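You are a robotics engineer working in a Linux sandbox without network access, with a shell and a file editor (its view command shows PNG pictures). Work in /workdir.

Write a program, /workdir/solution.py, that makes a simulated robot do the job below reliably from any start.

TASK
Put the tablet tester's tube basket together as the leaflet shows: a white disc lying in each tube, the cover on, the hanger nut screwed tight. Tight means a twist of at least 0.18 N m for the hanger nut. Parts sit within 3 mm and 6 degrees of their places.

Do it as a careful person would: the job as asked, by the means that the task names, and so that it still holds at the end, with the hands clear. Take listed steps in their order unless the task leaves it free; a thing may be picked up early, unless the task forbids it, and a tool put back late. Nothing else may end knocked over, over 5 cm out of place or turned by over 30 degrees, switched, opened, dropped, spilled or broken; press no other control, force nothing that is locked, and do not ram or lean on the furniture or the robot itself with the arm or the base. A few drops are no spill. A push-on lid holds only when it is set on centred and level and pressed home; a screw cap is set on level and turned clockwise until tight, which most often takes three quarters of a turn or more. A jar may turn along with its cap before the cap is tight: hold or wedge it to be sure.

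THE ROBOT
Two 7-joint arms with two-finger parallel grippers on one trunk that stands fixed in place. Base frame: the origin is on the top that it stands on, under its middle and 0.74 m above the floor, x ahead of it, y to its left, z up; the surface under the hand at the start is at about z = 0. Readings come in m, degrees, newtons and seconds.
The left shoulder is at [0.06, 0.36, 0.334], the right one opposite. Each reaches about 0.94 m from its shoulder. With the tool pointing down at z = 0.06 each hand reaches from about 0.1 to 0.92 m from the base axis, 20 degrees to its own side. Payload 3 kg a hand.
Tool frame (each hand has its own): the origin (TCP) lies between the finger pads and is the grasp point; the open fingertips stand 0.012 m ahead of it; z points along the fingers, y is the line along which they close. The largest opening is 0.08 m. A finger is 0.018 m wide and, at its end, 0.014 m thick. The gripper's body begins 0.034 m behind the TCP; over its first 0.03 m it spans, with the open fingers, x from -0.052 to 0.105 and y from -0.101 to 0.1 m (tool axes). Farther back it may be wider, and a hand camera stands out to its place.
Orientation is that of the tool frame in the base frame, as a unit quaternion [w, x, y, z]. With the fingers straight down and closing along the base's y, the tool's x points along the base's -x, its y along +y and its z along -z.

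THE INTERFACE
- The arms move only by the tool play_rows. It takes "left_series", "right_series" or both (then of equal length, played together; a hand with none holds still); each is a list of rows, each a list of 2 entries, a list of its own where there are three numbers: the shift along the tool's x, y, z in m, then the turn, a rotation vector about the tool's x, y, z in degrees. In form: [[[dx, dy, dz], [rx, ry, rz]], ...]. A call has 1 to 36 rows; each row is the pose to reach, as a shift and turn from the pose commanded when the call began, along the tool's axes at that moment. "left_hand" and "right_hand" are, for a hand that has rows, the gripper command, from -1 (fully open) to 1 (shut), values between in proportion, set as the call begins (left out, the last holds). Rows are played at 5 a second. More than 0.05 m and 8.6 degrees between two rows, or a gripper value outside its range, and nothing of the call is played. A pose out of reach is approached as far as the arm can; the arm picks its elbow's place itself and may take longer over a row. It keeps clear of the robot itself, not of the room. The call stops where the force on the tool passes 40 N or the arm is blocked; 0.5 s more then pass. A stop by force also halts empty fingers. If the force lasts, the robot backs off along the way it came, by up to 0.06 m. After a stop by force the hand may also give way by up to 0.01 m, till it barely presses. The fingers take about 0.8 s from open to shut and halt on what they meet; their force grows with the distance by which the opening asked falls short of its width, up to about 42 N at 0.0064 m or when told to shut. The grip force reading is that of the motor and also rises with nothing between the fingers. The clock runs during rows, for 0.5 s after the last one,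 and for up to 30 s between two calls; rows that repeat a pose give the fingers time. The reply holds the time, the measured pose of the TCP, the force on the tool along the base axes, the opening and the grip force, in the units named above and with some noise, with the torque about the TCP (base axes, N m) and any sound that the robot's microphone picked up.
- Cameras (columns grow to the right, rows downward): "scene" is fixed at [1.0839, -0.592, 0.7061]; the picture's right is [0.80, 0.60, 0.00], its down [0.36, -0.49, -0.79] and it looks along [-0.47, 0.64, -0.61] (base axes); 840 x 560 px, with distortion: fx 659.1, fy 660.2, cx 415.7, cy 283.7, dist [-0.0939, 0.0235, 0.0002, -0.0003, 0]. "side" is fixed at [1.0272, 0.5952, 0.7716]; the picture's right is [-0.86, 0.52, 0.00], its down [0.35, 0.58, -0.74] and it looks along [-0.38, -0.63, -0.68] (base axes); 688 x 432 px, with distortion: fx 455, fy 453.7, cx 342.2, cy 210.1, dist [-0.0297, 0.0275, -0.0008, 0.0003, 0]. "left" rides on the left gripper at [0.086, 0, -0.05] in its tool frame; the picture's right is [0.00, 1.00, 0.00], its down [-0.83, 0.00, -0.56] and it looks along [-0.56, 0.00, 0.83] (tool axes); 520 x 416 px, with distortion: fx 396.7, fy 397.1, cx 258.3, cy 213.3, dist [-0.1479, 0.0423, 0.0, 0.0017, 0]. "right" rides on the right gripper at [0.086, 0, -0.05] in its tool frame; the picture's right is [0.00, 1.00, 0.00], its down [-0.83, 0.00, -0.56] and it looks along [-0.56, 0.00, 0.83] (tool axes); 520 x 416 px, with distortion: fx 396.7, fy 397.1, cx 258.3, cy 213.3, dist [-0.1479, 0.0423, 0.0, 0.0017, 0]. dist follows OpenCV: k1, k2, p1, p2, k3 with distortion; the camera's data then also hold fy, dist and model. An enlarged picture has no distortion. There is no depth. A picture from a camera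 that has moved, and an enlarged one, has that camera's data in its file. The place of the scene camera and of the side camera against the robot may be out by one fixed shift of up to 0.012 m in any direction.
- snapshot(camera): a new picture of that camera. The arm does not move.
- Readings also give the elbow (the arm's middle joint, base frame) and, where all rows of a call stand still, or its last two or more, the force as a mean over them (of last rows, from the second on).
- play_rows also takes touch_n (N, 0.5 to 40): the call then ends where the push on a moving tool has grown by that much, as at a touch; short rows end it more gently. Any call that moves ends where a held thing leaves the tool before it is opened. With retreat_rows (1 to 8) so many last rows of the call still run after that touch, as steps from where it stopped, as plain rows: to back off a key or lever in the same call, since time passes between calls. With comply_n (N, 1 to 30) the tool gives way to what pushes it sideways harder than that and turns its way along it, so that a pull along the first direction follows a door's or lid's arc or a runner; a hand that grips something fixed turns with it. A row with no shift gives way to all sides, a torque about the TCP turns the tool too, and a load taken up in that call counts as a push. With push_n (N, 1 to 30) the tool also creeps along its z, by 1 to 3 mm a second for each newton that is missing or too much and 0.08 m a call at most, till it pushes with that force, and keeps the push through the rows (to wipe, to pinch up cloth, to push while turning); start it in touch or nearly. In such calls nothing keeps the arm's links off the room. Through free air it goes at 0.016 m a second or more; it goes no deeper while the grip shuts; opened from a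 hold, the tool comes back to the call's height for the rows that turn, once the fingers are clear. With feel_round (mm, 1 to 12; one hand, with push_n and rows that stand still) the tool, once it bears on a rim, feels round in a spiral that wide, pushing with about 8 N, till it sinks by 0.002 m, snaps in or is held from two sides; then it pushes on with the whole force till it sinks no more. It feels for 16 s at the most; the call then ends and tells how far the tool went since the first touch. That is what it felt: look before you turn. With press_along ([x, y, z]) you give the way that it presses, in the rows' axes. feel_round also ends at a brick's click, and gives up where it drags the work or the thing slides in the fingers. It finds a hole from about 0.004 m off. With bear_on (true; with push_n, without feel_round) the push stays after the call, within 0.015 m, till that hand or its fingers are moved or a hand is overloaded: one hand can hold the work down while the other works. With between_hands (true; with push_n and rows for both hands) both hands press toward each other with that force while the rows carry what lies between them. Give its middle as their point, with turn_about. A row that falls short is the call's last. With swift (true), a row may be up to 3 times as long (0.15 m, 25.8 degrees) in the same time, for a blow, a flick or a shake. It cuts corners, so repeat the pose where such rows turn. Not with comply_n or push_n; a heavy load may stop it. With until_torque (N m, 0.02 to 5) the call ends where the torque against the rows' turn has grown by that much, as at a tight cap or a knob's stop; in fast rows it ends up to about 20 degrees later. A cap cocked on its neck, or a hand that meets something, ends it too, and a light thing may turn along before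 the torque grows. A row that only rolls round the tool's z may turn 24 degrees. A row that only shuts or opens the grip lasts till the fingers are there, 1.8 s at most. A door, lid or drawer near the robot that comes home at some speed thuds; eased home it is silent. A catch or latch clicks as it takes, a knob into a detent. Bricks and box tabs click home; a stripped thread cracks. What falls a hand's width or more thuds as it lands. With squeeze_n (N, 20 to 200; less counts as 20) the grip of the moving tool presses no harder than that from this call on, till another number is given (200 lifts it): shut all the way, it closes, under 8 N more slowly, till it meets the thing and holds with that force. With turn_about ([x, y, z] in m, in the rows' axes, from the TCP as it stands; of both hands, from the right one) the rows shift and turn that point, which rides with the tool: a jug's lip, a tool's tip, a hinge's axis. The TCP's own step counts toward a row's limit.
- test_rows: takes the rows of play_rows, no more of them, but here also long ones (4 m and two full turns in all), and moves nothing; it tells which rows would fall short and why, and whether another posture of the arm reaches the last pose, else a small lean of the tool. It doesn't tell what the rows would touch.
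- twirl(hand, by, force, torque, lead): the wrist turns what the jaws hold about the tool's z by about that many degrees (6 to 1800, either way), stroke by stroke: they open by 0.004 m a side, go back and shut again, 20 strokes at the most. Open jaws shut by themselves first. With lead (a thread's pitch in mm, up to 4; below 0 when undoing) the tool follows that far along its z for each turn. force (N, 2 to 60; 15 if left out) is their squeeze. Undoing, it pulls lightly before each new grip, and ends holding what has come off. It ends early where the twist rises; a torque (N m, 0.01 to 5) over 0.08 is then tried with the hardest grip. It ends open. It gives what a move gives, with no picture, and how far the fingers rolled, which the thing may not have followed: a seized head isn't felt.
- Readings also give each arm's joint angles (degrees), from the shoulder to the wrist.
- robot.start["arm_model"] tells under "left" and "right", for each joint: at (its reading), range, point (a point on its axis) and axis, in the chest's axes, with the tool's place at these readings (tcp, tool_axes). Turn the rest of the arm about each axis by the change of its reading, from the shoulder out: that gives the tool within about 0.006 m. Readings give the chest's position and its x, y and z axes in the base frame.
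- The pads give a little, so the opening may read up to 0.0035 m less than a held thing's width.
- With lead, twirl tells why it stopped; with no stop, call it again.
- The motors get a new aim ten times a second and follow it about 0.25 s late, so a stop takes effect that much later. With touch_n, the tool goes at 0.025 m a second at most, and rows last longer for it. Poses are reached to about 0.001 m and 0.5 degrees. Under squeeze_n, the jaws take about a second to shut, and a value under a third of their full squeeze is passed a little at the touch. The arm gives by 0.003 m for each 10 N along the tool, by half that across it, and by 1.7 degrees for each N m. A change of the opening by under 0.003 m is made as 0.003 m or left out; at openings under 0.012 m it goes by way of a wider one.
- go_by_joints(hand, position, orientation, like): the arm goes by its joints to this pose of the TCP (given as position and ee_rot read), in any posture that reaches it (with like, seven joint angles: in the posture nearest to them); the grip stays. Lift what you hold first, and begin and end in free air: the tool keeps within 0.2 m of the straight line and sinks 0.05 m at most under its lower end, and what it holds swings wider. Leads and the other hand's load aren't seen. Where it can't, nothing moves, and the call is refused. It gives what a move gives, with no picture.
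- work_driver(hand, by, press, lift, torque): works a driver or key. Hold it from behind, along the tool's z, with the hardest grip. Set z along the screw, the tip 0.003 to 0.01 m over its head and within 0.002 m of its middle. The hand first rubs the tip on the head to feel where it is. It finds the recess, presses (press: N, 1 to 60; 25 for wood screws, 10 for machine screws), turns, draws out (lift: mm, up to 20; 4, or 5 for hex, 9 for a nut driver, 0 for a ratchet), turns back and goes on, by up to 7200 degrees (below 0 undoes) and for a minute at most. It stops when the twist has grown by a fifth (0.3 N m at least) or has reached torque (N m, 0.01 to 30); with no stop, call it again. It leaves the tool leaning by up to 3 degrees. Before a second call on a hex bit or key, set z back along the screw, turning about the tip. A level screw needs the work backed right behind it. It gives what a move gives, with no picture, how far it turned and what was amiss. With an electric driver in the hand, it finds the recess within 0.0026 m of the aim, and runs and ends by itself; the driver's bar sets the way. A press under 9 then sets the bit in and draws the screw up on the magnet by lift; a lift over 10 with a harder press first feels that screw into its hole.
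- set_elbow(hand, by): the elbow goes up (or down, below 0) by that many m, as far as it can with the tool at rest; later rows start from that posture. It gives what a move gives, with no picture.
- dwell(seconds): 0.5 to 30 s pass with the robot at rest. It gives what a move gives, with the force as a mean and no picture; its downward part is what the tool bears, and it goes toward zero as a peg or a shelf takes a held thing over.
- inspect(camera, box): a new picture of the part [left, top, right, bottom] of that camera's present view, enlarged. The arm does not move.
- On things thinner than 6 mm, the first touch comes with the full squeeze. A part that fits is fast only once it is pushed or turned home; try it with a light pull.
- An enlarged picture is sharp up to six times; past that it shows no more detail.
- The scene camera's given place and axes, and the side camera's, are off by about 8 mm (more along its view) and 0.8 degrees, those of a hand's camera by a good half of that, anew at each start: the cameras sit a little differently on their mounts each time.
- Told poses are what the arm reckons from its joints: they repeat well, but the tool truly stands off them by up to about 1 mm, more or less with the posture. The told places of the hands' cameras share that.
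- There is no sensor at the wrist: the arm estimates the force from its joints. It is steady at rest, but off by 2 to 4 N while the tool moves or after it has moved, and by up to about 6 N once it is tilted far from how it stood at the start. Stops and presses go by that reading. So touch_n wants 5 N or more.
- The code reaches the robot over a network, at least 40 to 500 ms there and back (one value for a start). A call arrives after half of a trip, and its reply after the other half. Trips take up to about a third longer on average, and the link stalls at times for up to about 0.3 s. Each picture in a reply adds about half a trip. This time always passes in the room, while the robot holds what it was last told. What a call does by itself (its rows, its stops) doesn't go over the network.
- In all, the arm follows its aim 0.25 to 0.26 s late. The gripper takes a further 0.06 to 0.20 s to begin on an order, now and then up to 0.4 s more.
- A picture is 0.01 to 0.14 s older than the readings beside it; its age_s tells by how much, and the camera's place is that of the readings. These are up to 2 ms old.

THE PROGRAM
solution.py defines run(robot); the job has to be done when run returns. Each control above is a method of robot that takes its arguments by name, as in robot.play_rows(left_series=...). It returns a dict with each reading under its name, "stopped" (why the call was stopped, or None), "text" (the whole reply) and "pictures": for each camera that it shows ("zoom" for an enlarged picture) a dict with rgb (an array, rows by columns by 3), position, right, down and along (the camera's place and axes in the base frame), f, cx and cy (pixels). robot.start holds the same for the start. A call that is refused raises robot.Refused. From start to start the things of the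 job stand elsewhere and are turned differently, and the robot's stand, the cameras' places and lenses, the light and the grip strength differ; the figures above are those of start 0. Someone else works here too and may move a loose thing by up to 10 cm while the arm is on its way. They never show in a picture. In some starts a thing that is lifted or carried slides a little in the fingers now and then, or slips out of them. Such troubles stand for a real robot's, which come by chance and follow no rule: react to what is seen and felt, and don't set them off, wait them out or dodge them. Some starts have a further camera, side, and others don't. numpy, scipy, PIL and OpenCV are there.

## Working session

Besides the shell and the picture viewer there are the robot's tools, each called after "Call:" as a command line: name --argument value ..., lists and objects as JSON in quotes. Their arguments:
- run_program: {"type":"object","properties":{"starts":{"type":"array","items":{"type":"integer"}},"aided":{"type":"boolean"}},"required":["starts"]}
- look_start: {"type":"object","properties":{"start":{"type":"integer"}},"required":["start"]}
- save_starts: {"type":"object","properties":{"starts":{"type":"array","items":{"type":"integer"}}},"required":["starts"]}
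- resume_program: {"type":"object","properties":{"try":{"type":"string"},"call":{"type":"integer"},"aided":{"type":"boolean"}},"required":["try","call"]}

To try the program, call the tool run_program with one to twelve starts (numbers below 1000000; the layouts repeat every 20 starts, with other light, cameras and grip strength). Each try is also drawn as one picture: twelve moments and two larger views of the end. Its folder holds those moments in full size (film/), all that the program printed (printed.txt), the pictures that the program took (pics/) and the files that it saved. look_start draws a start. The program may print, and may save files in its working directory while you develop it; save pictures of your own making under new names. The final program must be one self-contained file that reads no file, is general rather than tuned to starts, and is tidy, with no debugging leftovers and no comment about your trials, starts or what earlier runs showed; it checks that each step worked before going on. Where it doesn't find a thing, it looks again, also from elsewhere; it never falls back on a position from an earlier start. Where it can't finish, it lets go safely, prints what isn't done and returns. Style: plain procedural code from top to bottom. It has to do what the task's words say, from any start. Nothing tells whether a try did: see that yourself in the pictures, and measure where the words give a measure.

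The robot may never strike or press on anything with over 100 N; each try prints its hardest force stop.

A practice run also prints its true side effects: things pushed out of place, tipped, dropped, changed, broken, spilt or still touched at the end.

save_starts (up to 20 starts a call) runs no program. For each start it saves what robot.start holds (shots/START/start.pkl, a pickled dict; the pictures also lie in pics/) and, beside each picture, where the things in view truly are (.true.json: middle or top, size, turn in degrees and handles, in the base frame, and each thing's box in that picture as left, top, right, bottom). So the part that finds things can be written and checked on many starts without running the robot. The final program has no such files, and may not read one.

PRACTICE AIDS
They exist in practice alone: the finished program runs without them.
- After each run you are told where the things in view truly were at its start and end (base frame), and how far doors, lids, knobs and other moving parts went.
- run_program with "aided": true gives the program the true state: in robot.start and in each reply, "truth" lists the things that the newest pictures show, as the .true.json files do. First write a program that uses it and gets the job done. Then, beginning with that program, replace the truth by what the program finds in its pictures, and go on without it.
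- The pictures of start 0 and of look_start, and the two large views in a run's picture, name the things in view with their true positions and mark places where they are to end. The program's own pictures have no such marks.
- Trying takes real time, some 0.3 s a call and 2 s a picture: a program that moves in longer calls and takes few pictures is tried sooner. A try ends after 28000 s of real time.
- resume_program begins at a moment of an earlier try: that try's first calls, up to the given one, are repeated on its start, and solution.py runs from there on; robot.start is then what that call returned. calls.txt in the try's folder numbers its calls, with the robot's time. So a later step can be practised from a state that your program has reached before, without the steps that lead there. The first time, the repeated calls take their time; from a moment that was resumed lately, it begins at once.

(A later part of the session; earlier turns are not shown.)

Call:
run_program --starts '[151,152,153,154,155,156,157,158,159,160,161,162]'

```text
start 151: the program ran to its end; ended at 1158 s after 623 calls; force stops 0; side effects: none; picture: runs/050_start151/film.png
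truly, at the start (base frame, m): basket base middle [0.595, 0.034, 0.063], turned 171.0 degrees; basket spacer middle [0.508, -0.006, 0.027], turned 32.0 degrees; basket guide plate middle [0.612, 0.155, 0.019], turned 87.0 degrees; basket tube middle [0.67, -0.317, 0.048], turned -3.0 degrees; basket disc middle [0.494, 0.085, 0.014], turned 106.0 degrees; basket tube middle [0.438, -0.106, 0.048], turned -105.0 degrees; basket disc middle [0.697, 0.428, 0.005], turned 135.0 degrees; basket tube middle [0.422, -0.027, 0.048], turned 7.0 degrees; basket disc middle [0.411, 0.285, 0.014], turned 135.0 degrees; basket tube middle [0.554, -0.344, 0.048], turned 155.0 degrees; basket disc middle [0.656, 0.336, 0.014], turned 121.0 degrees; basket tube middle [0.528, -0.137, 0.048], turned 31.0 degrees; basket disc middle [0.49, 0.384, 0.014], turned 160.0 degrees; basket tube middle [0.55, -0.225, 0.048], turned -16.0 degrees; basket disc middle [0.407, 0.343, 0.014], turned -37.0 degrees; basket cover middle [0.401, 0.186, 0.016], turned -77.0 degrees
truly, at the end (base frame, m): basket base middle [0.597, 0.035, 0.063], turned 168.0 degrees; basket spacer middle [0.597, 0.035, 0.04], turned -26.0 degrees; basket guide plate middle [0.597, 0.035, 0.068], turned 48.0 degrees; basket tube middle [0.627, 0.029, 0.054], turned -16.0 degrees; basket disc middle [0.606, 0.005, 0.02], turned 96.0 degrees; basket tube middle [0.567, 0.042, 0.054], turned -132.0 degrees; basket disc middle [0.627, 0.029, 0.02], turned 161.0 degrees; basket tube middle [0.607, 0.006, 0.054], turned 100.0 degrees; basket disc middle [0.576, 0.012, 0.02], turned 136.0 degrees; basket tube middle [0.576, 0.012, 0.054], turned 158.0 degrees; basket disc middle [0.567, 0.041, 0.02], turned 140.0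 degrees; basket tube middle [0.588, 0.064, 0.054], turned 64.0 degrees; basket disc middle [0.588, 0.064, 0.02], turned 162.0 degrees; basket tube middle [0.618, 0.058, 0.054], turned 2.0 degrees; basket disc middle [0.617, 0.058, 0.02], turned -33.0 degrees; basket cover middle [0.597, 0.035, 0.1], turned -75.0 degrees
The basket is together and its nut is tight, at 0.29 N m.

start 152: the program ran to its end; ended at 1179 s after 671 calls; force stops 0; side effects: none; picture: runs/050_start152/film.png
truly, at the start (base frame, m): basket base middle [0.565, 0.025, 0.063], turned 90.0 degrees; basket spacer middle [0.689, 0.011, 0.027], turned 24.0 degrees; basket guide plate middle [0.688, 0.143, 0.019], turned 92.0 degrees; basket tube middle [0.493, -0.298, 0.048], turned -113.0 degrees; basket disc middle [0.478, 0.15, 0.014], turned -12.0 degrees; basket tube middle [0.587, -0.198, 0.048], turned 90.0 degrees; basket disc middle [0.605, 0.113, 0.014], turned 117.0 degrees; basket tube middle [0.493, -0.199, 0.048], turned 55.0 degrees; basket disc middle [0.439, -0.027, 0.01], turned -2.0 degrees; basket tube middle [0.574, -0.334, 0.048], turned -102.0 degrees; basket disc middle [0.743, 0.321, 0.005], turned -168.0 degrees; basket tube middle [0.721, -0.078, 0.048], turned -179.0 degrees; basket disc middle [0.54, 0.411, 0.01], turned -166.0 degrees; basket tube middle [0.707, -0.201, 0.048], turned -54.0 degrees; basket disc middle [0.685, 0.307, 0.014], turned 165.0 degrees; basket cover middle [0.453, 0.275, 0.016], turned 50.0 degrees
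truly, at the end (base frame, m): basket base middle [0.587, 0.022, 0.063], turned 52.0 degrees; basket spacer middle [0.587, 0.022, 0.04], turned -16.0 degrees; basket guide plate middle [0.587, 0.022, 0.068], turned 52.0 degrees; basket tube middle [0.576, 0.051, 0.054], turned -151.0 degrees; basket disc middle [0.576, 0.051, 0.02], turned -70.0 degrees; basket tube middle [0.556, 0.026, 0.054], turned 37.0 degrees; basket disc middle [0.607, 0.046, 0.02], turned 54.0 degrees; basket tube middle [0.607, 0.046, 0.054], turned 17.0 degrees; basket disc middle [0.599, -0.007, 0.02], turned -51.0 degrees; basket tube middle [0.568, -0.003, 0.054], turned -111.0 degrees; basket disc middle [0.568, -0.003, 0.02], turned 108.0 degrees; basket tube middle [0.618, 0.017, 0.054], turned 143.0 degrees; basket disc middle [0.618, 0.017, 0.02], turned 37.0 degrees; basket tube middle [0.599, -0.007, 0.054], turned -123.0 degrees; basket disc middle [0.556, 0.026, 0.02], turned 129.0 degrees; basket cover middle [0.587, 0.021, 0.1], turned 14.0 degrees
The basket is together and its nut is tight, at 0.33 N m.

start 153: the program ran to its end; ended at 1311 s after 706 calls; force stops 0; side effects: none; picture: runs/050_start153/film.png
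truly, at the start (base frame, m): basket base middle [0.604, -0.049, 0.063], turned 83.0 degrees; basket spacer middle [0.513, -0.112, 0.027], turned 149.0 degrees; basket guide plate middle [0.579, 0.102, 0.019], turned 93.0 degrees; basket tube middle [0.654, -0.382, 0.048], turned 64.0 degrees; basket disc middle [0.43, 0.005, 0.014], turned -172.0 degrees; basket tube middle [0.438, -0.27, 0.048], turned -125.0 degrees; basket disc middle [0.651, 0.311, 0.014], turned -136.0 degrees; basket tube middle [0.646, -0.27, 0.048], turned -112.0 degrees; basket disc middle [0.575, 0.176, 0.014], turned -161.0 degrees; basket tube middle [0.475, -0.353, 0.048], turned 126.0 degrees; basket disc middle [0.437, 0.264, 0.014], turned 74.0 degrees; basket tube middle [0.357, -0.135, 0.02], turned 80.0 degrees; basket disc middle [0.654, 0.18, 0.014], turned -108.0 degrees; basket tube middle [0.411, -0.044, 0.048], turned 127.0 degrees; basket disc middle [0.583, 0.293, 0.014], turned 75.0 degrees; basket cover middle [0.435, 0.113, 0.016], turned -37.0 degrees
truly, at the end (base frame, m): basket base middle [0.614, -0.04, 0.063], turned 54.0 degrees; basket spacer middle [0.614, -0.04, 0.04], turned 123.0 degrees; basket guide plate middle [0.614, -0.041, 0.068], turned 54.0 degrees; basket tube middle [0.626, -0.069, 0.054], turned -3.0 degrees; basket disc middle [0.645, -0.043, 0.02], turned 162.0 degrees; basket tube middle [0.601, -0.012, 0.054], turned -161.0 degrees; basket disc middle [0.583, -0.037, 0.02], turned 171.0 degrees; basket tube middle [0.596, -0.065, 0.054], turned -118.0 degrees; basket disc middle [0.596, -0.065, 0.02], turned 163.0 degrees; basket tube middle [0.632, -0.016, 0.054], turned 135.0 degrees; basket disc middle [0.633, -0.016, 0.02],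 turned 7.0 degrees; basket tube middle [0.645, -0.044, 0.054], turned -104.0 degrees; basket disc middle [0.626, -0.069, 0.02], turned -131.0 degrees; basket tube middle [0.583, -0.037, 0.054], turned 90.0 degrees; basket disc middle [0.602, -0.012, 0.02], turned -6.0 degrees; basket cover middle [0.613, -0.04, 0.1], turned -74.0 degrees
At the disc: the disc is no longer where it was.
The basket is together and its nut is tight, at 0.62 N m.

start 154: the program ran to its end; ended at 1337 s after 694 calls; force stops 0; side effects: none; picture: runs/050_start154/film.png
truly, at the start (base frame, m): basket base middle [0.496, -0.03, 0.063], turned -102.0 degrees; basket spacer middle [0.603, -0.094, 0.027], turned -54.0 degrees; basket guide plate middle [0.722, 0.345, 0.019], turned 27.0 degrees; basket tube middle [0.554, -0.363, 0.048], turned -30.0 degrees; basket disc middle [0.696, -0.039, 0.014], turned 25.0 degrees; basket tube middle [0.668, -0.272, 0.048], turned 135.0 degrees; basket disc middle [0.566, 0.319, 0.014], turned -163.0 degrees; basket tube middle [0.449, -0.275, 0.048], turned 74.0 degrees; basket disc middle [0.712, 0.098, 0.014], turned 103.0 degrees; basket tube middle [0.491, -0.394, 0.048], turned 21.0 degrees; basket disc middle [0.558, 0.081, 0.014], turned -67.0 degrees; basket tube middle [0.458, -0.204, 0.048], turned 171.0 degrees; basket disc middle [0.732, 0.16, 0.01], turned -91.0 degrees; basket tube middle [0.703, -0.091, 0.048], turned -118.0 degrees; basket disc middle [0.501, 0.273, 0.014], turned 0.0 degrees; basket cover middle [0.44, 0.098, 0.015], turned -5.0 degrees
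truly, at the end (base frame, m): basket base middle [0.502, -0.017, 0.063], turned -147.0 degrees; basket spacer middle [0.503, -0.017, 0.04], turned -65.0 degrees; basket guide plate middle [0.502, -0.017, 0.068], turned -27.0 degrees; basket tube middle [0.501, 0.014, 0.054], turned 2.0 degrees; basket disc middle [0.477, -0.034, 0.02], turned -18.0 degrees; basket tube middle [0.474, -0.003, 0.054], turned 77.0 degrees; basket disc middle [0.475, -0.003, 0.02], turned 141.0 degrees; basket tube middle [0.528, -0.001, 0.054], turned 32.0 degrees; basket disc middle [0.5, 0.014, 0.02], turned 44.0 degrees; basket tube middle [0.476, -0.034, 0.054], turned 84.0 degrees; basket disc middle [0.53, -0.031, 0.02], turned -119.0 degrees; basket tube middle [0.53, -0.031, 0.054], turned 114.0 degrees; basket disc middle [0.504, -0.049, 0.02], turned 111.0 degrees; basket tube middle [0.504, -0.048, 0.054], turned -175.0 degrees; basket disc middle [0.529, 0.0, 0.02], turned -57.0 degrees; basket cover middle [0.502, -0.017, 0.1], turned -65.0 degrees
The basket is together and its nut is tight, at 0.59 N m.

start 155: the program ran to its end; ended at 1415 s after 675 calls; force stops 0; side effects: none; picture: runs/050_start155/film.png
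truly, at the start (base frame, m): basket base middle [0.512, -0.101, 0.063], turned -86.0 degrees; basket spacer middle [0.496, -0.176, 0.027], turned -92.0 degrees; basket guide plate middle [0.578, 0.129, 0.019], turned -39.0 degrees; basket tube middle [0.634, -0.389, 0.048], turned 140.0 degrees; basket disc middle [0.662, 0.254, 0.014], turned -29.0 degrees; basket tube middle [0.423, -0.225, 0.048], turned -105.0 degrees; basket disc middle [0.678, 0.136, 0.01], turned -99.0 degrees; basket tube middle [0.482, 0.037, 0.048], turned 65.0 degrees; basket disc middle [0.624, -0.005, 0.014], turned -4.0 degrees; basket tube middle [0.352, -0.391, 0.012], turned -86.0 degrees; basket disc middle [0.603, 0.287, 0.014], turned 158.0 degrees; basket tube middle [0.519, -0.281, 0.048], turned 107.0 degrees; basket disc middle [0.651, 0.293, 0.014], turned 99.0 degrees; basket tube middle [0.547, -0.327, 0.048], turned 17.0 degrees; basket disc middle [0.394, -0.021, 0.014], turned 151.0 degrees; basket cover middle [0.402, 0.146, 0.016], turned 21.0 degrees
truly, at the end (base frame, m): basket base middle [0.521, -0.091, 0.063], turned -110.0 degrees; basket spacer middle [0.521, -0.091, 0.04], turned -122.0 degrees; basket guide plate middle [0.521, -0.091, 0.068], turned -110.0 degrees; basket tube middle [0.49, -0.096, 0.054], turned 120.0 degrees; basket disc middle [0.501, -0.067, 0.02], turned -37.0 degrees; basket tube middle [0.51, -0.121, 0.054], turned -36.0 degrees; basket disc middle [0.54, -0.115, 0.02], turned 111.0 degrees; basket tube middle [0.501, -0.067, 0.054], turned -46.0 degrees; basket disc middle [0.51, -0.121, 0.02], turned -22.0 degrees; basket tube middle [0.54, -0.115, 0.054], turned 105.0 degrees; basket disc middle [0.49, -0.096, 0.02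], turned 122.0 degrees; basket tube middle [0.531, -0.062, 0.054], turned 117.0 degrees; basket disc middle [0.532, -0.062, 0.02], turned 46.0 degrees; basket tube middle [0.551, -0.086, 0.054], turned -3.0 degrees; basket disc middle [0.552, -0.086, 0.02], turned 101.0 degrees; basket cover middle [0.521, -0.092, 0.1], turned 1.0 degrees
The basket is together and its nut is tight, at 0.54 N m.

start 156: the program ran to its end; ended at 1370 s after 665 calls; force stops 0; side effects: none; picture: runs/050_start156/film.png
truly, at the start (base frame, m): basket base middle [0.486, 0.031, 0.063], turned 10.0 degrees; basket spacer middle [0.637, -0.094, 0.027], turned -94.0 degrees; basket guide plate middle [0.672, 0.016, 0.019], turned 97.0 degrees; basket tube middle [0.446, -0.274, 0.048], turned -29.0 degrees; basket disc middle [0.62, 0.362, 0.014], turned -71.0 degrees; basket tube middle [0.441, -0.144, 0.048], turned -56.0 degrees; basket disc middle [0.551, 0.298, 0.014], turned -73.0 degrees; basket tube middle [0.646, -0.183, 0.048], turned 158.0 degrees; basket disc middle [0.67, 0.228, 0.014], turned 116.0 degrees; basket tube middle [0.536, -0.305, 0.048], turned 25.0 degrees; basket disc middle [0.436, 0.37, 0.014], turned 24.0 degrees; basket tube middle [0.525, -0.188, 0.048], turned -55.0 degrees; basket disc middle [0.568, 0.105, 0.014], turned 171.0 degrees; basket tube middle [0.406, -0.06, 0.048], turned 128.0 degrees; basket disc middle [0.69, 0.347, 0.01], turned 94.0 degrees; basket cover middle [0.415, 0.232, 0.016], turned 142.0 degrees
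truly, at the end (base frame, m): basket base middle [0.494, 0.033, 0.063], turned 5.0 degrees; basket spacer middle [0.494, 0.033, 0.04], turned -91.0 degrees; basket guide plate middle [0.494, 0.032, 0.068], turned 125.0 degrees; basket disc middle [0.506, 0.06, 0.02], turned -167.0 degrees; basket tube middle [0.524, 0.036, 0.054], turned -82.0 degrees; basket disc middle [0.481, 0.005, 0.02], turned -128.0 degrees; basket tube middle [0.507, 0.061, 0.054], turned -123.0 degrees; basket disc middle [0.476, 0.058, 0.02], turned 90.0 degrees; basket tube middle [0.481, 0.005, 0.054], turned 29.0 degrees; basket disc middle [0.524, 0.036, 0.02], turned 29.0 degrees; basket tube middle [0.476, 0.058, 0.054], turned -95.0 degrees; basket disc middle [0.463, 0.03, 0.02], turned 173.0 degrees; basket tube middle [0.463, 0.03, 0.054], turned 103.0 degrees; basket disc middle [0.511, 0.007, 0.02], turned 12.0 degrees; basket cover middle [0.494, 0.033, 0.1], turned 131.0 degrees; hanger nut middle [0.494, 0.033, 0.129], turned 76.0 degrees
The basket is together and its nut is tight, at 0.29 N m.

start 157: the program ran to its end; ended at 1499 s after 791 calls; force stops 0; side effects: none; picture: runs/050_start157/film.png
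truly, at the start (base frame, m): basket base middle [0.565, -0.06, 0.063], turned -95.0 degrees; basket spacer middle [0.638, -0.061, 0.027], turned 87.0 degrees; basket guide plate middle [0.648, 0.043, 0.019], turned 84.0 degrees; basket tube middle [0.677, -0.44, 0.048], turned -42.0 degrees; basket disc middle [0.659, 0.212, 0.014], turned -174.0 degrees; basket tube middle [0.471, -0.291, 0.048], turned 180.0 degrees; basket disc middle [0.577, 0.263, 0.014], turned -85.0 degrees; basket tube middle [0.662, -0.265, 0.048], turned -36.0 degrees; basket disc middle [0.587, 0.199, 0.014], turned 30.0 degrees; basket tube middle [0.58, -0.405, 0.048], turned 128.0 degrees; basket disc middle [0.708, 0.2, 0.014], turned -19.0 degrees; basket tube middle [0.546, -0.269, 0.048], turned -151.0 degrees; basket disc middle [0.439, -0.02, 0.01], turned 13.0 degrees; basket tube middle [0.766, -0.101, 0.013], turned 78.0 degrees; basket disc middle [0.496, 0.167, 0.014], turned -153.0 degrees; basket cover middle [0.519, 0.057, 0.016], turned 84.0 degrees
truly, at the end (base frame, m): basket base middle [0.568, -0.051, 0.063], turned -104.0 degrees; basket spacer middle [0.568, -0.051, 0.04], turned 12.0 degrees; basket guide plate middle [0.568, -0.05, 0.068], turned 136.0 degrees; basket tube middle [0.56, -0.08, 0.054], turned 64.0 degrees; basket disc middle [0.598, -0.041, 0.02], turned 144.0 degrees; basket tube middle [0.546, -0.029, 0.054], turned 90.0 degrees; basket disc middle [0.576, -0.02, 0.02], turned -96.0 degrees; basket tube middle [0.538, -0.059, 0.054], turned -5.0 degrees; basket disc middle [0.591, -0.072, 0.02], turned -14.0 degrees; basket tube middle [0.575, -0.021, 0.054], turned 158.0 degrees; basket disc middle [0.546, -0.029, 0.02], turned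 -64.0 degrees; basket tube middle [0.598, -0.042, 0.054], turned -165.0 degrees; basket disc middle [0.561, -0.08, 0.02], turned 80.0 degrees; basket tube middle [0.59, -0.072, 0.054], turned -8.0 degrees; basket disc middle [0.538, -0.059, 0.02], turned -168.0 degrees; basket cover middle [0.568, -0.05, 0.1], turned 85.0 degrees
At the plate: the nut is no longer where it was.
The basket is together and its nut is tight, at 0.44 N m.

start 158: the program ran to its end; ended at 1697 s after 883 calls; force stops 0; side effects: none; picture: runs/050_start158/film.png
truly, at the start (base frame, m): basket base middle [0.589, 0.021, 0.063], turned 22.0 degrees; basket spacer middle [0.646, -0.066, 0.027], turned 89.0 degrees; basket guide plate middle [0.689, 0.192, 0.019], turned 160.0 degrees; basket tube middle [0.68, -0.408, 0.039], turned -76.0 degrees; basket disc middle [0.699, 0.339, 0.014], turned -89.0 degrees; basket tube middle [0.485, -0.143, 0.048], turned 82.0 degrees; basket disc middle [0.511, 0.307, 0.014], turned -96.0 degrees; basket tube middle [0.435, -0.156, 0.048], turned -63.0 degrees; basket disc middle [0.461, -0.004, 0.014], turned -123.0 degrees; basket tube middle [0.553, -0.304, 0.048], turned 119.0 degrees; basket disc middle [0.438, 0.312, 0.01], turned 40.0 degrees; basket tube middle [0.678, -0.12, 0.048], turned -78.0 degrees; basket disc middle [0.716, 0.071, 0.014], turned -129.0 degrees; basket tube middle [0.446, -0.08, 0.048], turned -16.0 degrees; basket disc middle [0.718, 0.28, 0.014], turned -12.0 degrees; basket cover middle [0.465, 0.189, 0.016], turned 97.0 degrees
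truly, at the end (base frame, m): basket base middle [0.593, 0.02, 0.063], turned 15.0 degrees; basket spacer middle [0.593, 0.02, 0.04], turned 66.0 degrees; basket guide plate middle [0.593, 0.02, 0.068], turned 135.0 degrees; basket tube middle [0.615, -0.002, 0.054], turned -32.0 degrees; basket disc middle [0.601, 0.05, 0.02], turned -133.0 degrees; basket tube middle [0.601, 0.05, 0.054], turned 168.0 degrees; basket disc middle [0.571, 0.041, 0.02], turned -124.0 degrees; basket tube middle [0.585, -0.01, 0.054], turned -78.0 degrees; basket disc middle [0.623, 0.028, 0.02], turned -123.0 degrees; basket tube middle [0.563, 0.012, 0.054], turned 150.0 degrees; basket disc middle [0.616, -0.002, 0.02], turned 75.0 degrees; basket tube middle [0.571, 0.041, 0.054], turned -130.0 degrees; basket disc middle [0.585, -0.01, 0.02], turned -130.0 degrees; basket tube middle [0.623, 0.028, 0.054], turned -30.0 degrees; basket disc middle [0.563, 0.011, 0.02], turned -24.0 degrees; basket cover middle [0.594, 0.02, 0.1], turned 97.0 degrees
At the spacer: a move was stopped in row 4 (right hand): the held thing left the tool.
At the plate: the nut is no longer where it was.
At the disc: a move was stopped in row 15 (left hand): the held thing left the tool.
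The basket is together and its nut is tight, at 0.34 N m.

start 159: the program ran to its end; ended at 1464 s after 730 calls; force stops 0; side effects: none; picture: runs/050_start159/film.png
truly, at the start (base frame, m): basket base middle [0.558, -0.026, 0.063], turned 91.0 degrees; basket spacer middle [0.629, -0.057, 0.027], turned -114.0 degrees; basket guide plate middle [0.62, 0.098, 0.019], turned 18.0 degrees; basket tube middle [0.681, -0.33, 0.048], turned 155.0 degrees; basket disc middle [0.559, 0.221, 0.014], turned 37.0 degrees; basket tube middle [0.491, -0.213, 0.048], turned -32.0 degrees; basket disc middle [0.684, 0.254, 0.014], turned 5.0 degrees; basket tube middle [0.496, -0.281, 0.048], turned -130.0 degrees; basket disc middle [0.694, 0.315, 0.014], turned -53.0 degrees; basket tube middle [0.584, -0.345, 0.048], turned -164.0 degrees; basket disc middle [0.463, -0.038, 0.014], turned 22.0 degrees; basket tube middle [0.556, -0.175, 0.048], turned 28.0 degrees; basket disc middle [0.703, 0.174, 0.014], turned 68.0 degrees; basket tube middle [0.449, -0.168, 0.048], turned -174.0 degrees; basket disc middle [0.465, 0.333, 0.014], turned -179.0 degrees; basket cover middle [0.473, 0.092, 0.016], turned 12.0 degrees
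truly, at the end (base frame, m): basket base middle [0.559, -0.008, 0.063], turned 61.0 degrees; basket spacer middle [0.559, -0.007, 0.04], turned -172.0 degrees; basket guide plate middle [0.559, -0.008, 0.068], turned -59.0 degrees; basket tube middle [0.575, -0.035, 0.054], turned 96.0 degrees; basket disc middle [0.575, -0.035, 0.02], turned 25.0 degrees; basket tube middle [0.574, 0.019, 0.054], turned -62.0 degrees; basket disc middle [0.528, -0.009, 0.02], turned -16.0 degrees; basket tube middle [0.544, -0.035, 0.054], turned -130.0 degrees; basket disc middle [0.544, -0.035, 0.02], turned -87.0 degrees; basket tube middle [0.59, -0.008, 0.054], turned -150.0 degrees; basket disc middle [0.574, 0.019, 0.02], turned -38.0 degrees; basket tube middle [0.543, 0.019, 0.054], turned -16.0 degrees; basket disc middle [0.591, -0.008, 0.02], turned 33.0 degrees; basket tube middle [0.528, -0.008, 0.054], turned -174.0 degrees; basket disc middle [0.543, 0.018, 0.02], turned 98.0 degrees; basket cover middle [0.559, -0.008, 0.1], turned -33.0 degrees
At the plate: the plate is no longer where it was.
The basket is together and its nut is tight, at 0.37 N m.

start 160: the program ran to its end; ended at 1497 s after 692 calls; force stops 0; side effects: none; picture: runs/050_start160/film.png
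truly, at the start (base frame, m): basket base middle [0.566, -0.02, 0.063], turned 91.0 degrees; basket spacer middle [0.582, -0.109, 0.027], turned -110.0 degrees; basket guide plate middle [0.716, 0.105, 0.019], turned -139.0 degrees; basket tube middle [0.396, -0.332, 0.012], turned -89.0 degrees; basket disc middle [0.635, 0.369, 0.01], turned 1.0 degrees; basket tube middle [0.639, -0.19, 0.048], turned -39.0 degrees; basket disc middle [0.704, -0.039, 0.014], turned -147.0 degrees; basket tube middle [0.457, -0.205, 0.048], turned 75.0 degrees; basket disc middle [0.651, 0.288, 0.014], turned -35.0 degrees; basket tube middle [0.607, -0.322, 0.048], turned 50.0 degrees; basket disc middle [0.562, 0.209, 0.014], turned 15.0 degrees; basket tube middle [0.721, -0.272, 0.048], turned 7.0 degrees; basket disc middle [0.71, 0.227, 0.014], turned 56.0 degrees; basket tube middle [0.708, -0.155, 0.048], turned 109.0 degrees; basket disc middle [0.464, 0.247, 0.014], turned -143.0 degrees; basket cover middle [0.524, 0.1, 0.016], turned 86.0 degrees
truly, at the end (base frame, m): basket base middle [0.562, -0.006, 0.063], turned 58.0 degrees; basket spacer middle [0.562, -0.006, 0.04], turned -137.0 degrees; basket guide plate middle [0.562, -0.006, 0.068], turned 178.0 degrees; basket tube middle [0.593, -0.007, 0.054], turned -68.0 degrees; basket disc middle [0.593, -0.007, 0.02], turned 12.0 degrees; basket tube middle [0.578, 0.02, 0.054], turned -70.0 degrees; basket disc middle [0.577, -0.034, 0.02], turned -175.0 degrees; basket tube middle [0.531, -0.005, 0.054], turned 87.0 degrees; basket disc middle [0.578, 0.02, 0.02], turned -72.0 degrees; basket tube middle [0.547, 0.022, 0.054], turned 19.0 degrees; basket disc middle [0.546, -0.033, 0.02], turned -14.0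 degrees; basket tube middle [0.577, -0.034, 0.054], turned -55.0 degrees; basket disc middle [0.548, 0.022, 0.02], turned -5.0 degrees; basket tube middle [0.546, -0.032, 0.054], turned -178.0 degrees; basket disc middle [0.532, -0.005, 0.02], turned 150.0 degrees; basket cover middle [0.562, -0.007, 0.1], turned 37.0 degrees
At the disc: the disc is no longer where it was.
The basket is together and its nut is tight, at 0.52 N m.

start 161: the program ran to its end; ended at 1455 s after 784 calls; force stops 0; side effects: none; picture: runs/050_start161/film.png
truly, at the start (base frame, m): basket base middle [0.504, 0.013, 0.063], turned 158.0 degrees; basket spacer middle [0.597, -0.021, 0.027], turned 61.0 degrees; basket guide plate middle [0.683, 0.157, 0.018], turned 159.0 degrees; basket tube middle [0.408, -0.268, 0.048], turned 97.0 degrees; basket disc middle [0.544, 0.222, 0.014], turned 160.0 degrees; basket tube middle [0.518, -0.211, 0.048], turned 36.0 degrees; basket disc middle [0.588, 0.2, 0.014], turned -152.0 degrees; basket tube middle [0.716, 0.029, 0.012], turned -87.0 degrees; basket disc middle [0.558, 0.145, 0.014], turned -17.0 degrees; basket tube middle [0.473, -0.398, 0.039], turned -148.0 degrees; basket disc middle [0.468, 0.293, 0.014], turned 34.0 degrees; basket tube middle [0.465, -0.173, 0.048], turned -143.0 degrees; basket disc middle [0.668, 0.368, 0.014], turned 47.0 degrees; basket tube middle [0.336, -0.081, 0.013], turned 92.0 degrees; basket disc middle [0.58, 0.411, 0.01], turned 129.0 degrees; basket cover middle [0.412, 0.158, 0.016], turned 135.0 degrees
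truly, at the end (base frame, m): basket base middle [0.508, 0.012, 0.063], turned 160.0 degrees; basket spacer middle [0.508, 0.011, 0.04], turned 45.0 degrees; basket guide plate middle [0.508, 0.012, 0.068], turned 160.0 degrees; basket tube middle [0.479, 0.022, 0.054], turned 17.0 degrees; basket disc middle [0.479, 0.022, 0.02], turned 136.0 degrees; basket tube middle [0.503, 0.042, 0.054], turned 52.0 degrees; basket disc middle [0.513, -0.019, 0.02], turned -144.0 degrees; basket tube middle [0.513, -0.019, 0.054], turned 45.0 degrees; basket disc middle [0.484, -0.008, 0.02], turned -23.0 degrees; basket tube middle [0.484, -0.008, 0.054], turned -78.0 degrees; basket disc middle [0.503, 0.042, 0.02], turned 16.0 degrees; basket tube middle [0.532, 0.032, 0.054], turned -133.0 degrees; basket disc middle [0.532, 0.032, 0.02], turned 44.0 degrees; basket tube middle [0.537, 0.001, 0.054], turned -30.0 degrees; basket disc middle [0.537, 0.001, 0.02], turned -2.0 degrees; basket cover middle [0.508, 0.012, 0.1], turned 137.0 degrees
At the nut: a move was stopped in row 13 (right hand): the held thing left the tool.
At the nut: a move was stopped in row 4 (right hand): the held thing left the tool.
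The basket is together and its nut is tight, at 0.26 N m.

start 162: the program ran to its end; ended at 1679 s after 838 calls; force stops 0; side effects: none; picture: runs/050_start162/film.png
truly, at the start (base frame, m): basket base middle [0.601, 0.09, 0.063], turned 179.0 degrees; basket spacer middle [0.569, 0.0, 0.027], turned -83.0 degrees; basket guide plate middle [0.736, 0.179, 0.017], turned -123.0 degrees; basket tube middle [0.706, -0.285, 0.048], turned -28.0 degrees; basket disc middle [0.453, 0.288, 0.014], turned -120.0 degrees; basket tube middle [0.716, -0.029, 0.048], turned -106.0 degrees; basket disc middle [0.551, 0.349, 0.014], turned -90.0 degrees; basket tube middle [0.47, -0.155, 0.048], turned 60.0 degrees; basket disc middle [0.718, 0.047, 0.014], turned -4.0 degrees; basket tube middle [0.486, -0.246, 0.048], turned 11.0 degrees; basket disc middle [0.462, 0.371, 0.014], turned -35.0 degrees; basket tube middle [0.404, -0.037, 0.012], turned -104.0 degrees; basket disc middle [0.699, 0.4, 0.014], turned -65.0 degrees; basket tube middle [0.699, -0.175, 0.048], turned 68.0 degrees; basket disc middle [0.67, 0.464, 0.01], turned -180.0 degrees; basket cover middle [0.591, 0.264, 0.016], turned -74.0 degrees
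truly, at the end (base frame, m): basket base middle [0.608, 0.089, 0.063], turned 158.0 degrees; basket spacer middle [0.608, 0.089, 0.04], turned -105.0 degrees; basket guide plate middle [0.608, 0.089, 0.068], turned 158.0 degrees; basket tube middle [0.584, 0.071, 0.054], turned -52.0 degrees; basket disc middle [0.58, 0.102, 0.02], turned -149.0 degrees; basket tube middle [0.612, 0.059, 0.054], turned 166.0 degrees; basket disc middle [0.584, 0.071, 0.02], turned -113.0 degrees; basket tube middle [0.604, 0.12, 0.054], turned 83.0 degrees; basket disc middle [0.613, 0.059, 0.02], turned -26.0 degrees; basket tube middle [0.633, 0.109, 0.054], turned 18.0 degrees; basket disc middle [0.633, 0.109, 0.02], turned -56.0 degrees; basket tube middle [0.637, 0.078, 0.054], turned 47.0 degrees; basket disc middle [0.604, 0.121, 0.02], turned -86.0 degrees; basket tube middle [0.58, 0.101, 0.054], turned 30.0 degrees; basket disc middle [0.637, 0.078, 0.02], turned 98.0 degrees; basket cover middle [0.608, 0.089, 0.1], turned -96.0 degrees
At the nut: a move was stopped in row 4 (right hand): the held thing left the tool.
At the nut: a move was stopped in row 24 (right hand): the held thing left the tool.
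At the nut: the nut is no longer where it was.
The basket is together and its nut is tight, at 0.30 N m.
```

```bash
cd /workdir; cp solution.py final_1200.py; python3 - <<'EOT'
import glob,cv2,numpy as np
ims=[]
for s in range(151,163):
    f=sorted(glob.glob(f'runs/050_start{s}/pics/*.png'))[-1]
    im=cv2.resize(cv2.imread(f),(260,208),interpolation=cv2.INTER_AREA); cv2.putText(im,str(s),(5,20),0,.7,(0,0,255),2); ims.append(im)
top=np.vstack([np.hstack(ims[i:i+4]) for i in range(0,12,4)])
cv2.imwrite('v/a.png',top)
fs=sorted(glob.glob('runs/050_start156/pics/*.png')); print(len(fs))
pick=fs[-44:-12]
ims=[]
for f in pick:
    im=cv2.resize(cv2.imread(f),(130,104),interpolation=cv2.INTER_AREA); cv2.putText(im,f.split('/')[-1][:3],(2,12),0,.4,(0,0,255),1); ims.append(im)
cv2.imwrite('v/b.png',np.vstack([np.hstack(ims[i:i+8]) for i in range(0,32,8)]))
EOT
```

```text
181
```

View /workdir/v/a.png

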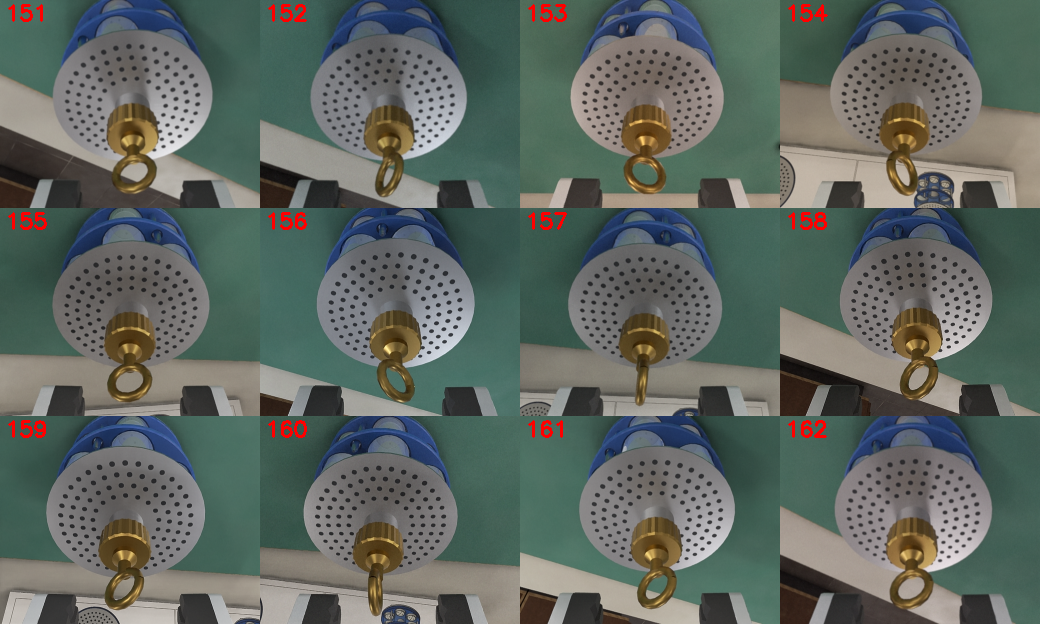

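View /workdir/v/b.png

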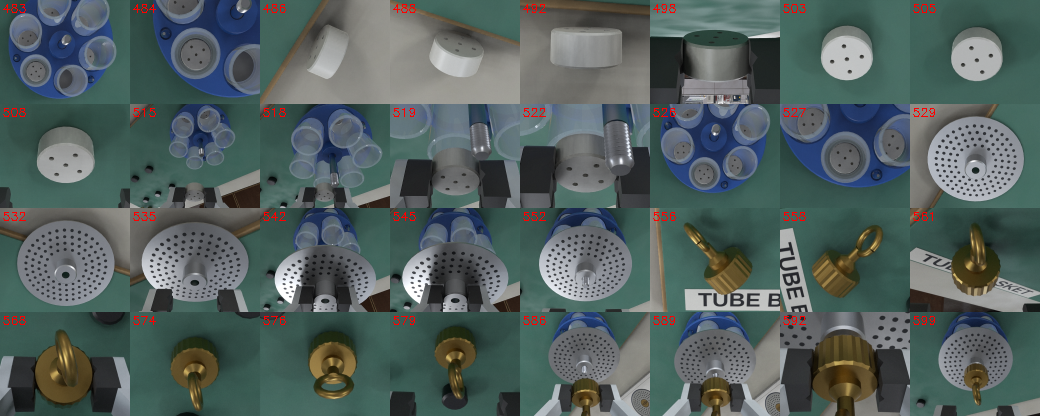

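```bash
cd /workdir; cmp solution.py runs/050_start162/solution.py && echo same; grep -nE "^import|^from|open\(|pickle|truth|# dev|TODO|start [0-9]" solution.py; awk 'length>120' solution.py | wc -l
```

```text
same
7:import cv2
8:import numpy as np
9:from scipy import ndimage
10:from scipy.spatial.transform import Rotation
0
```

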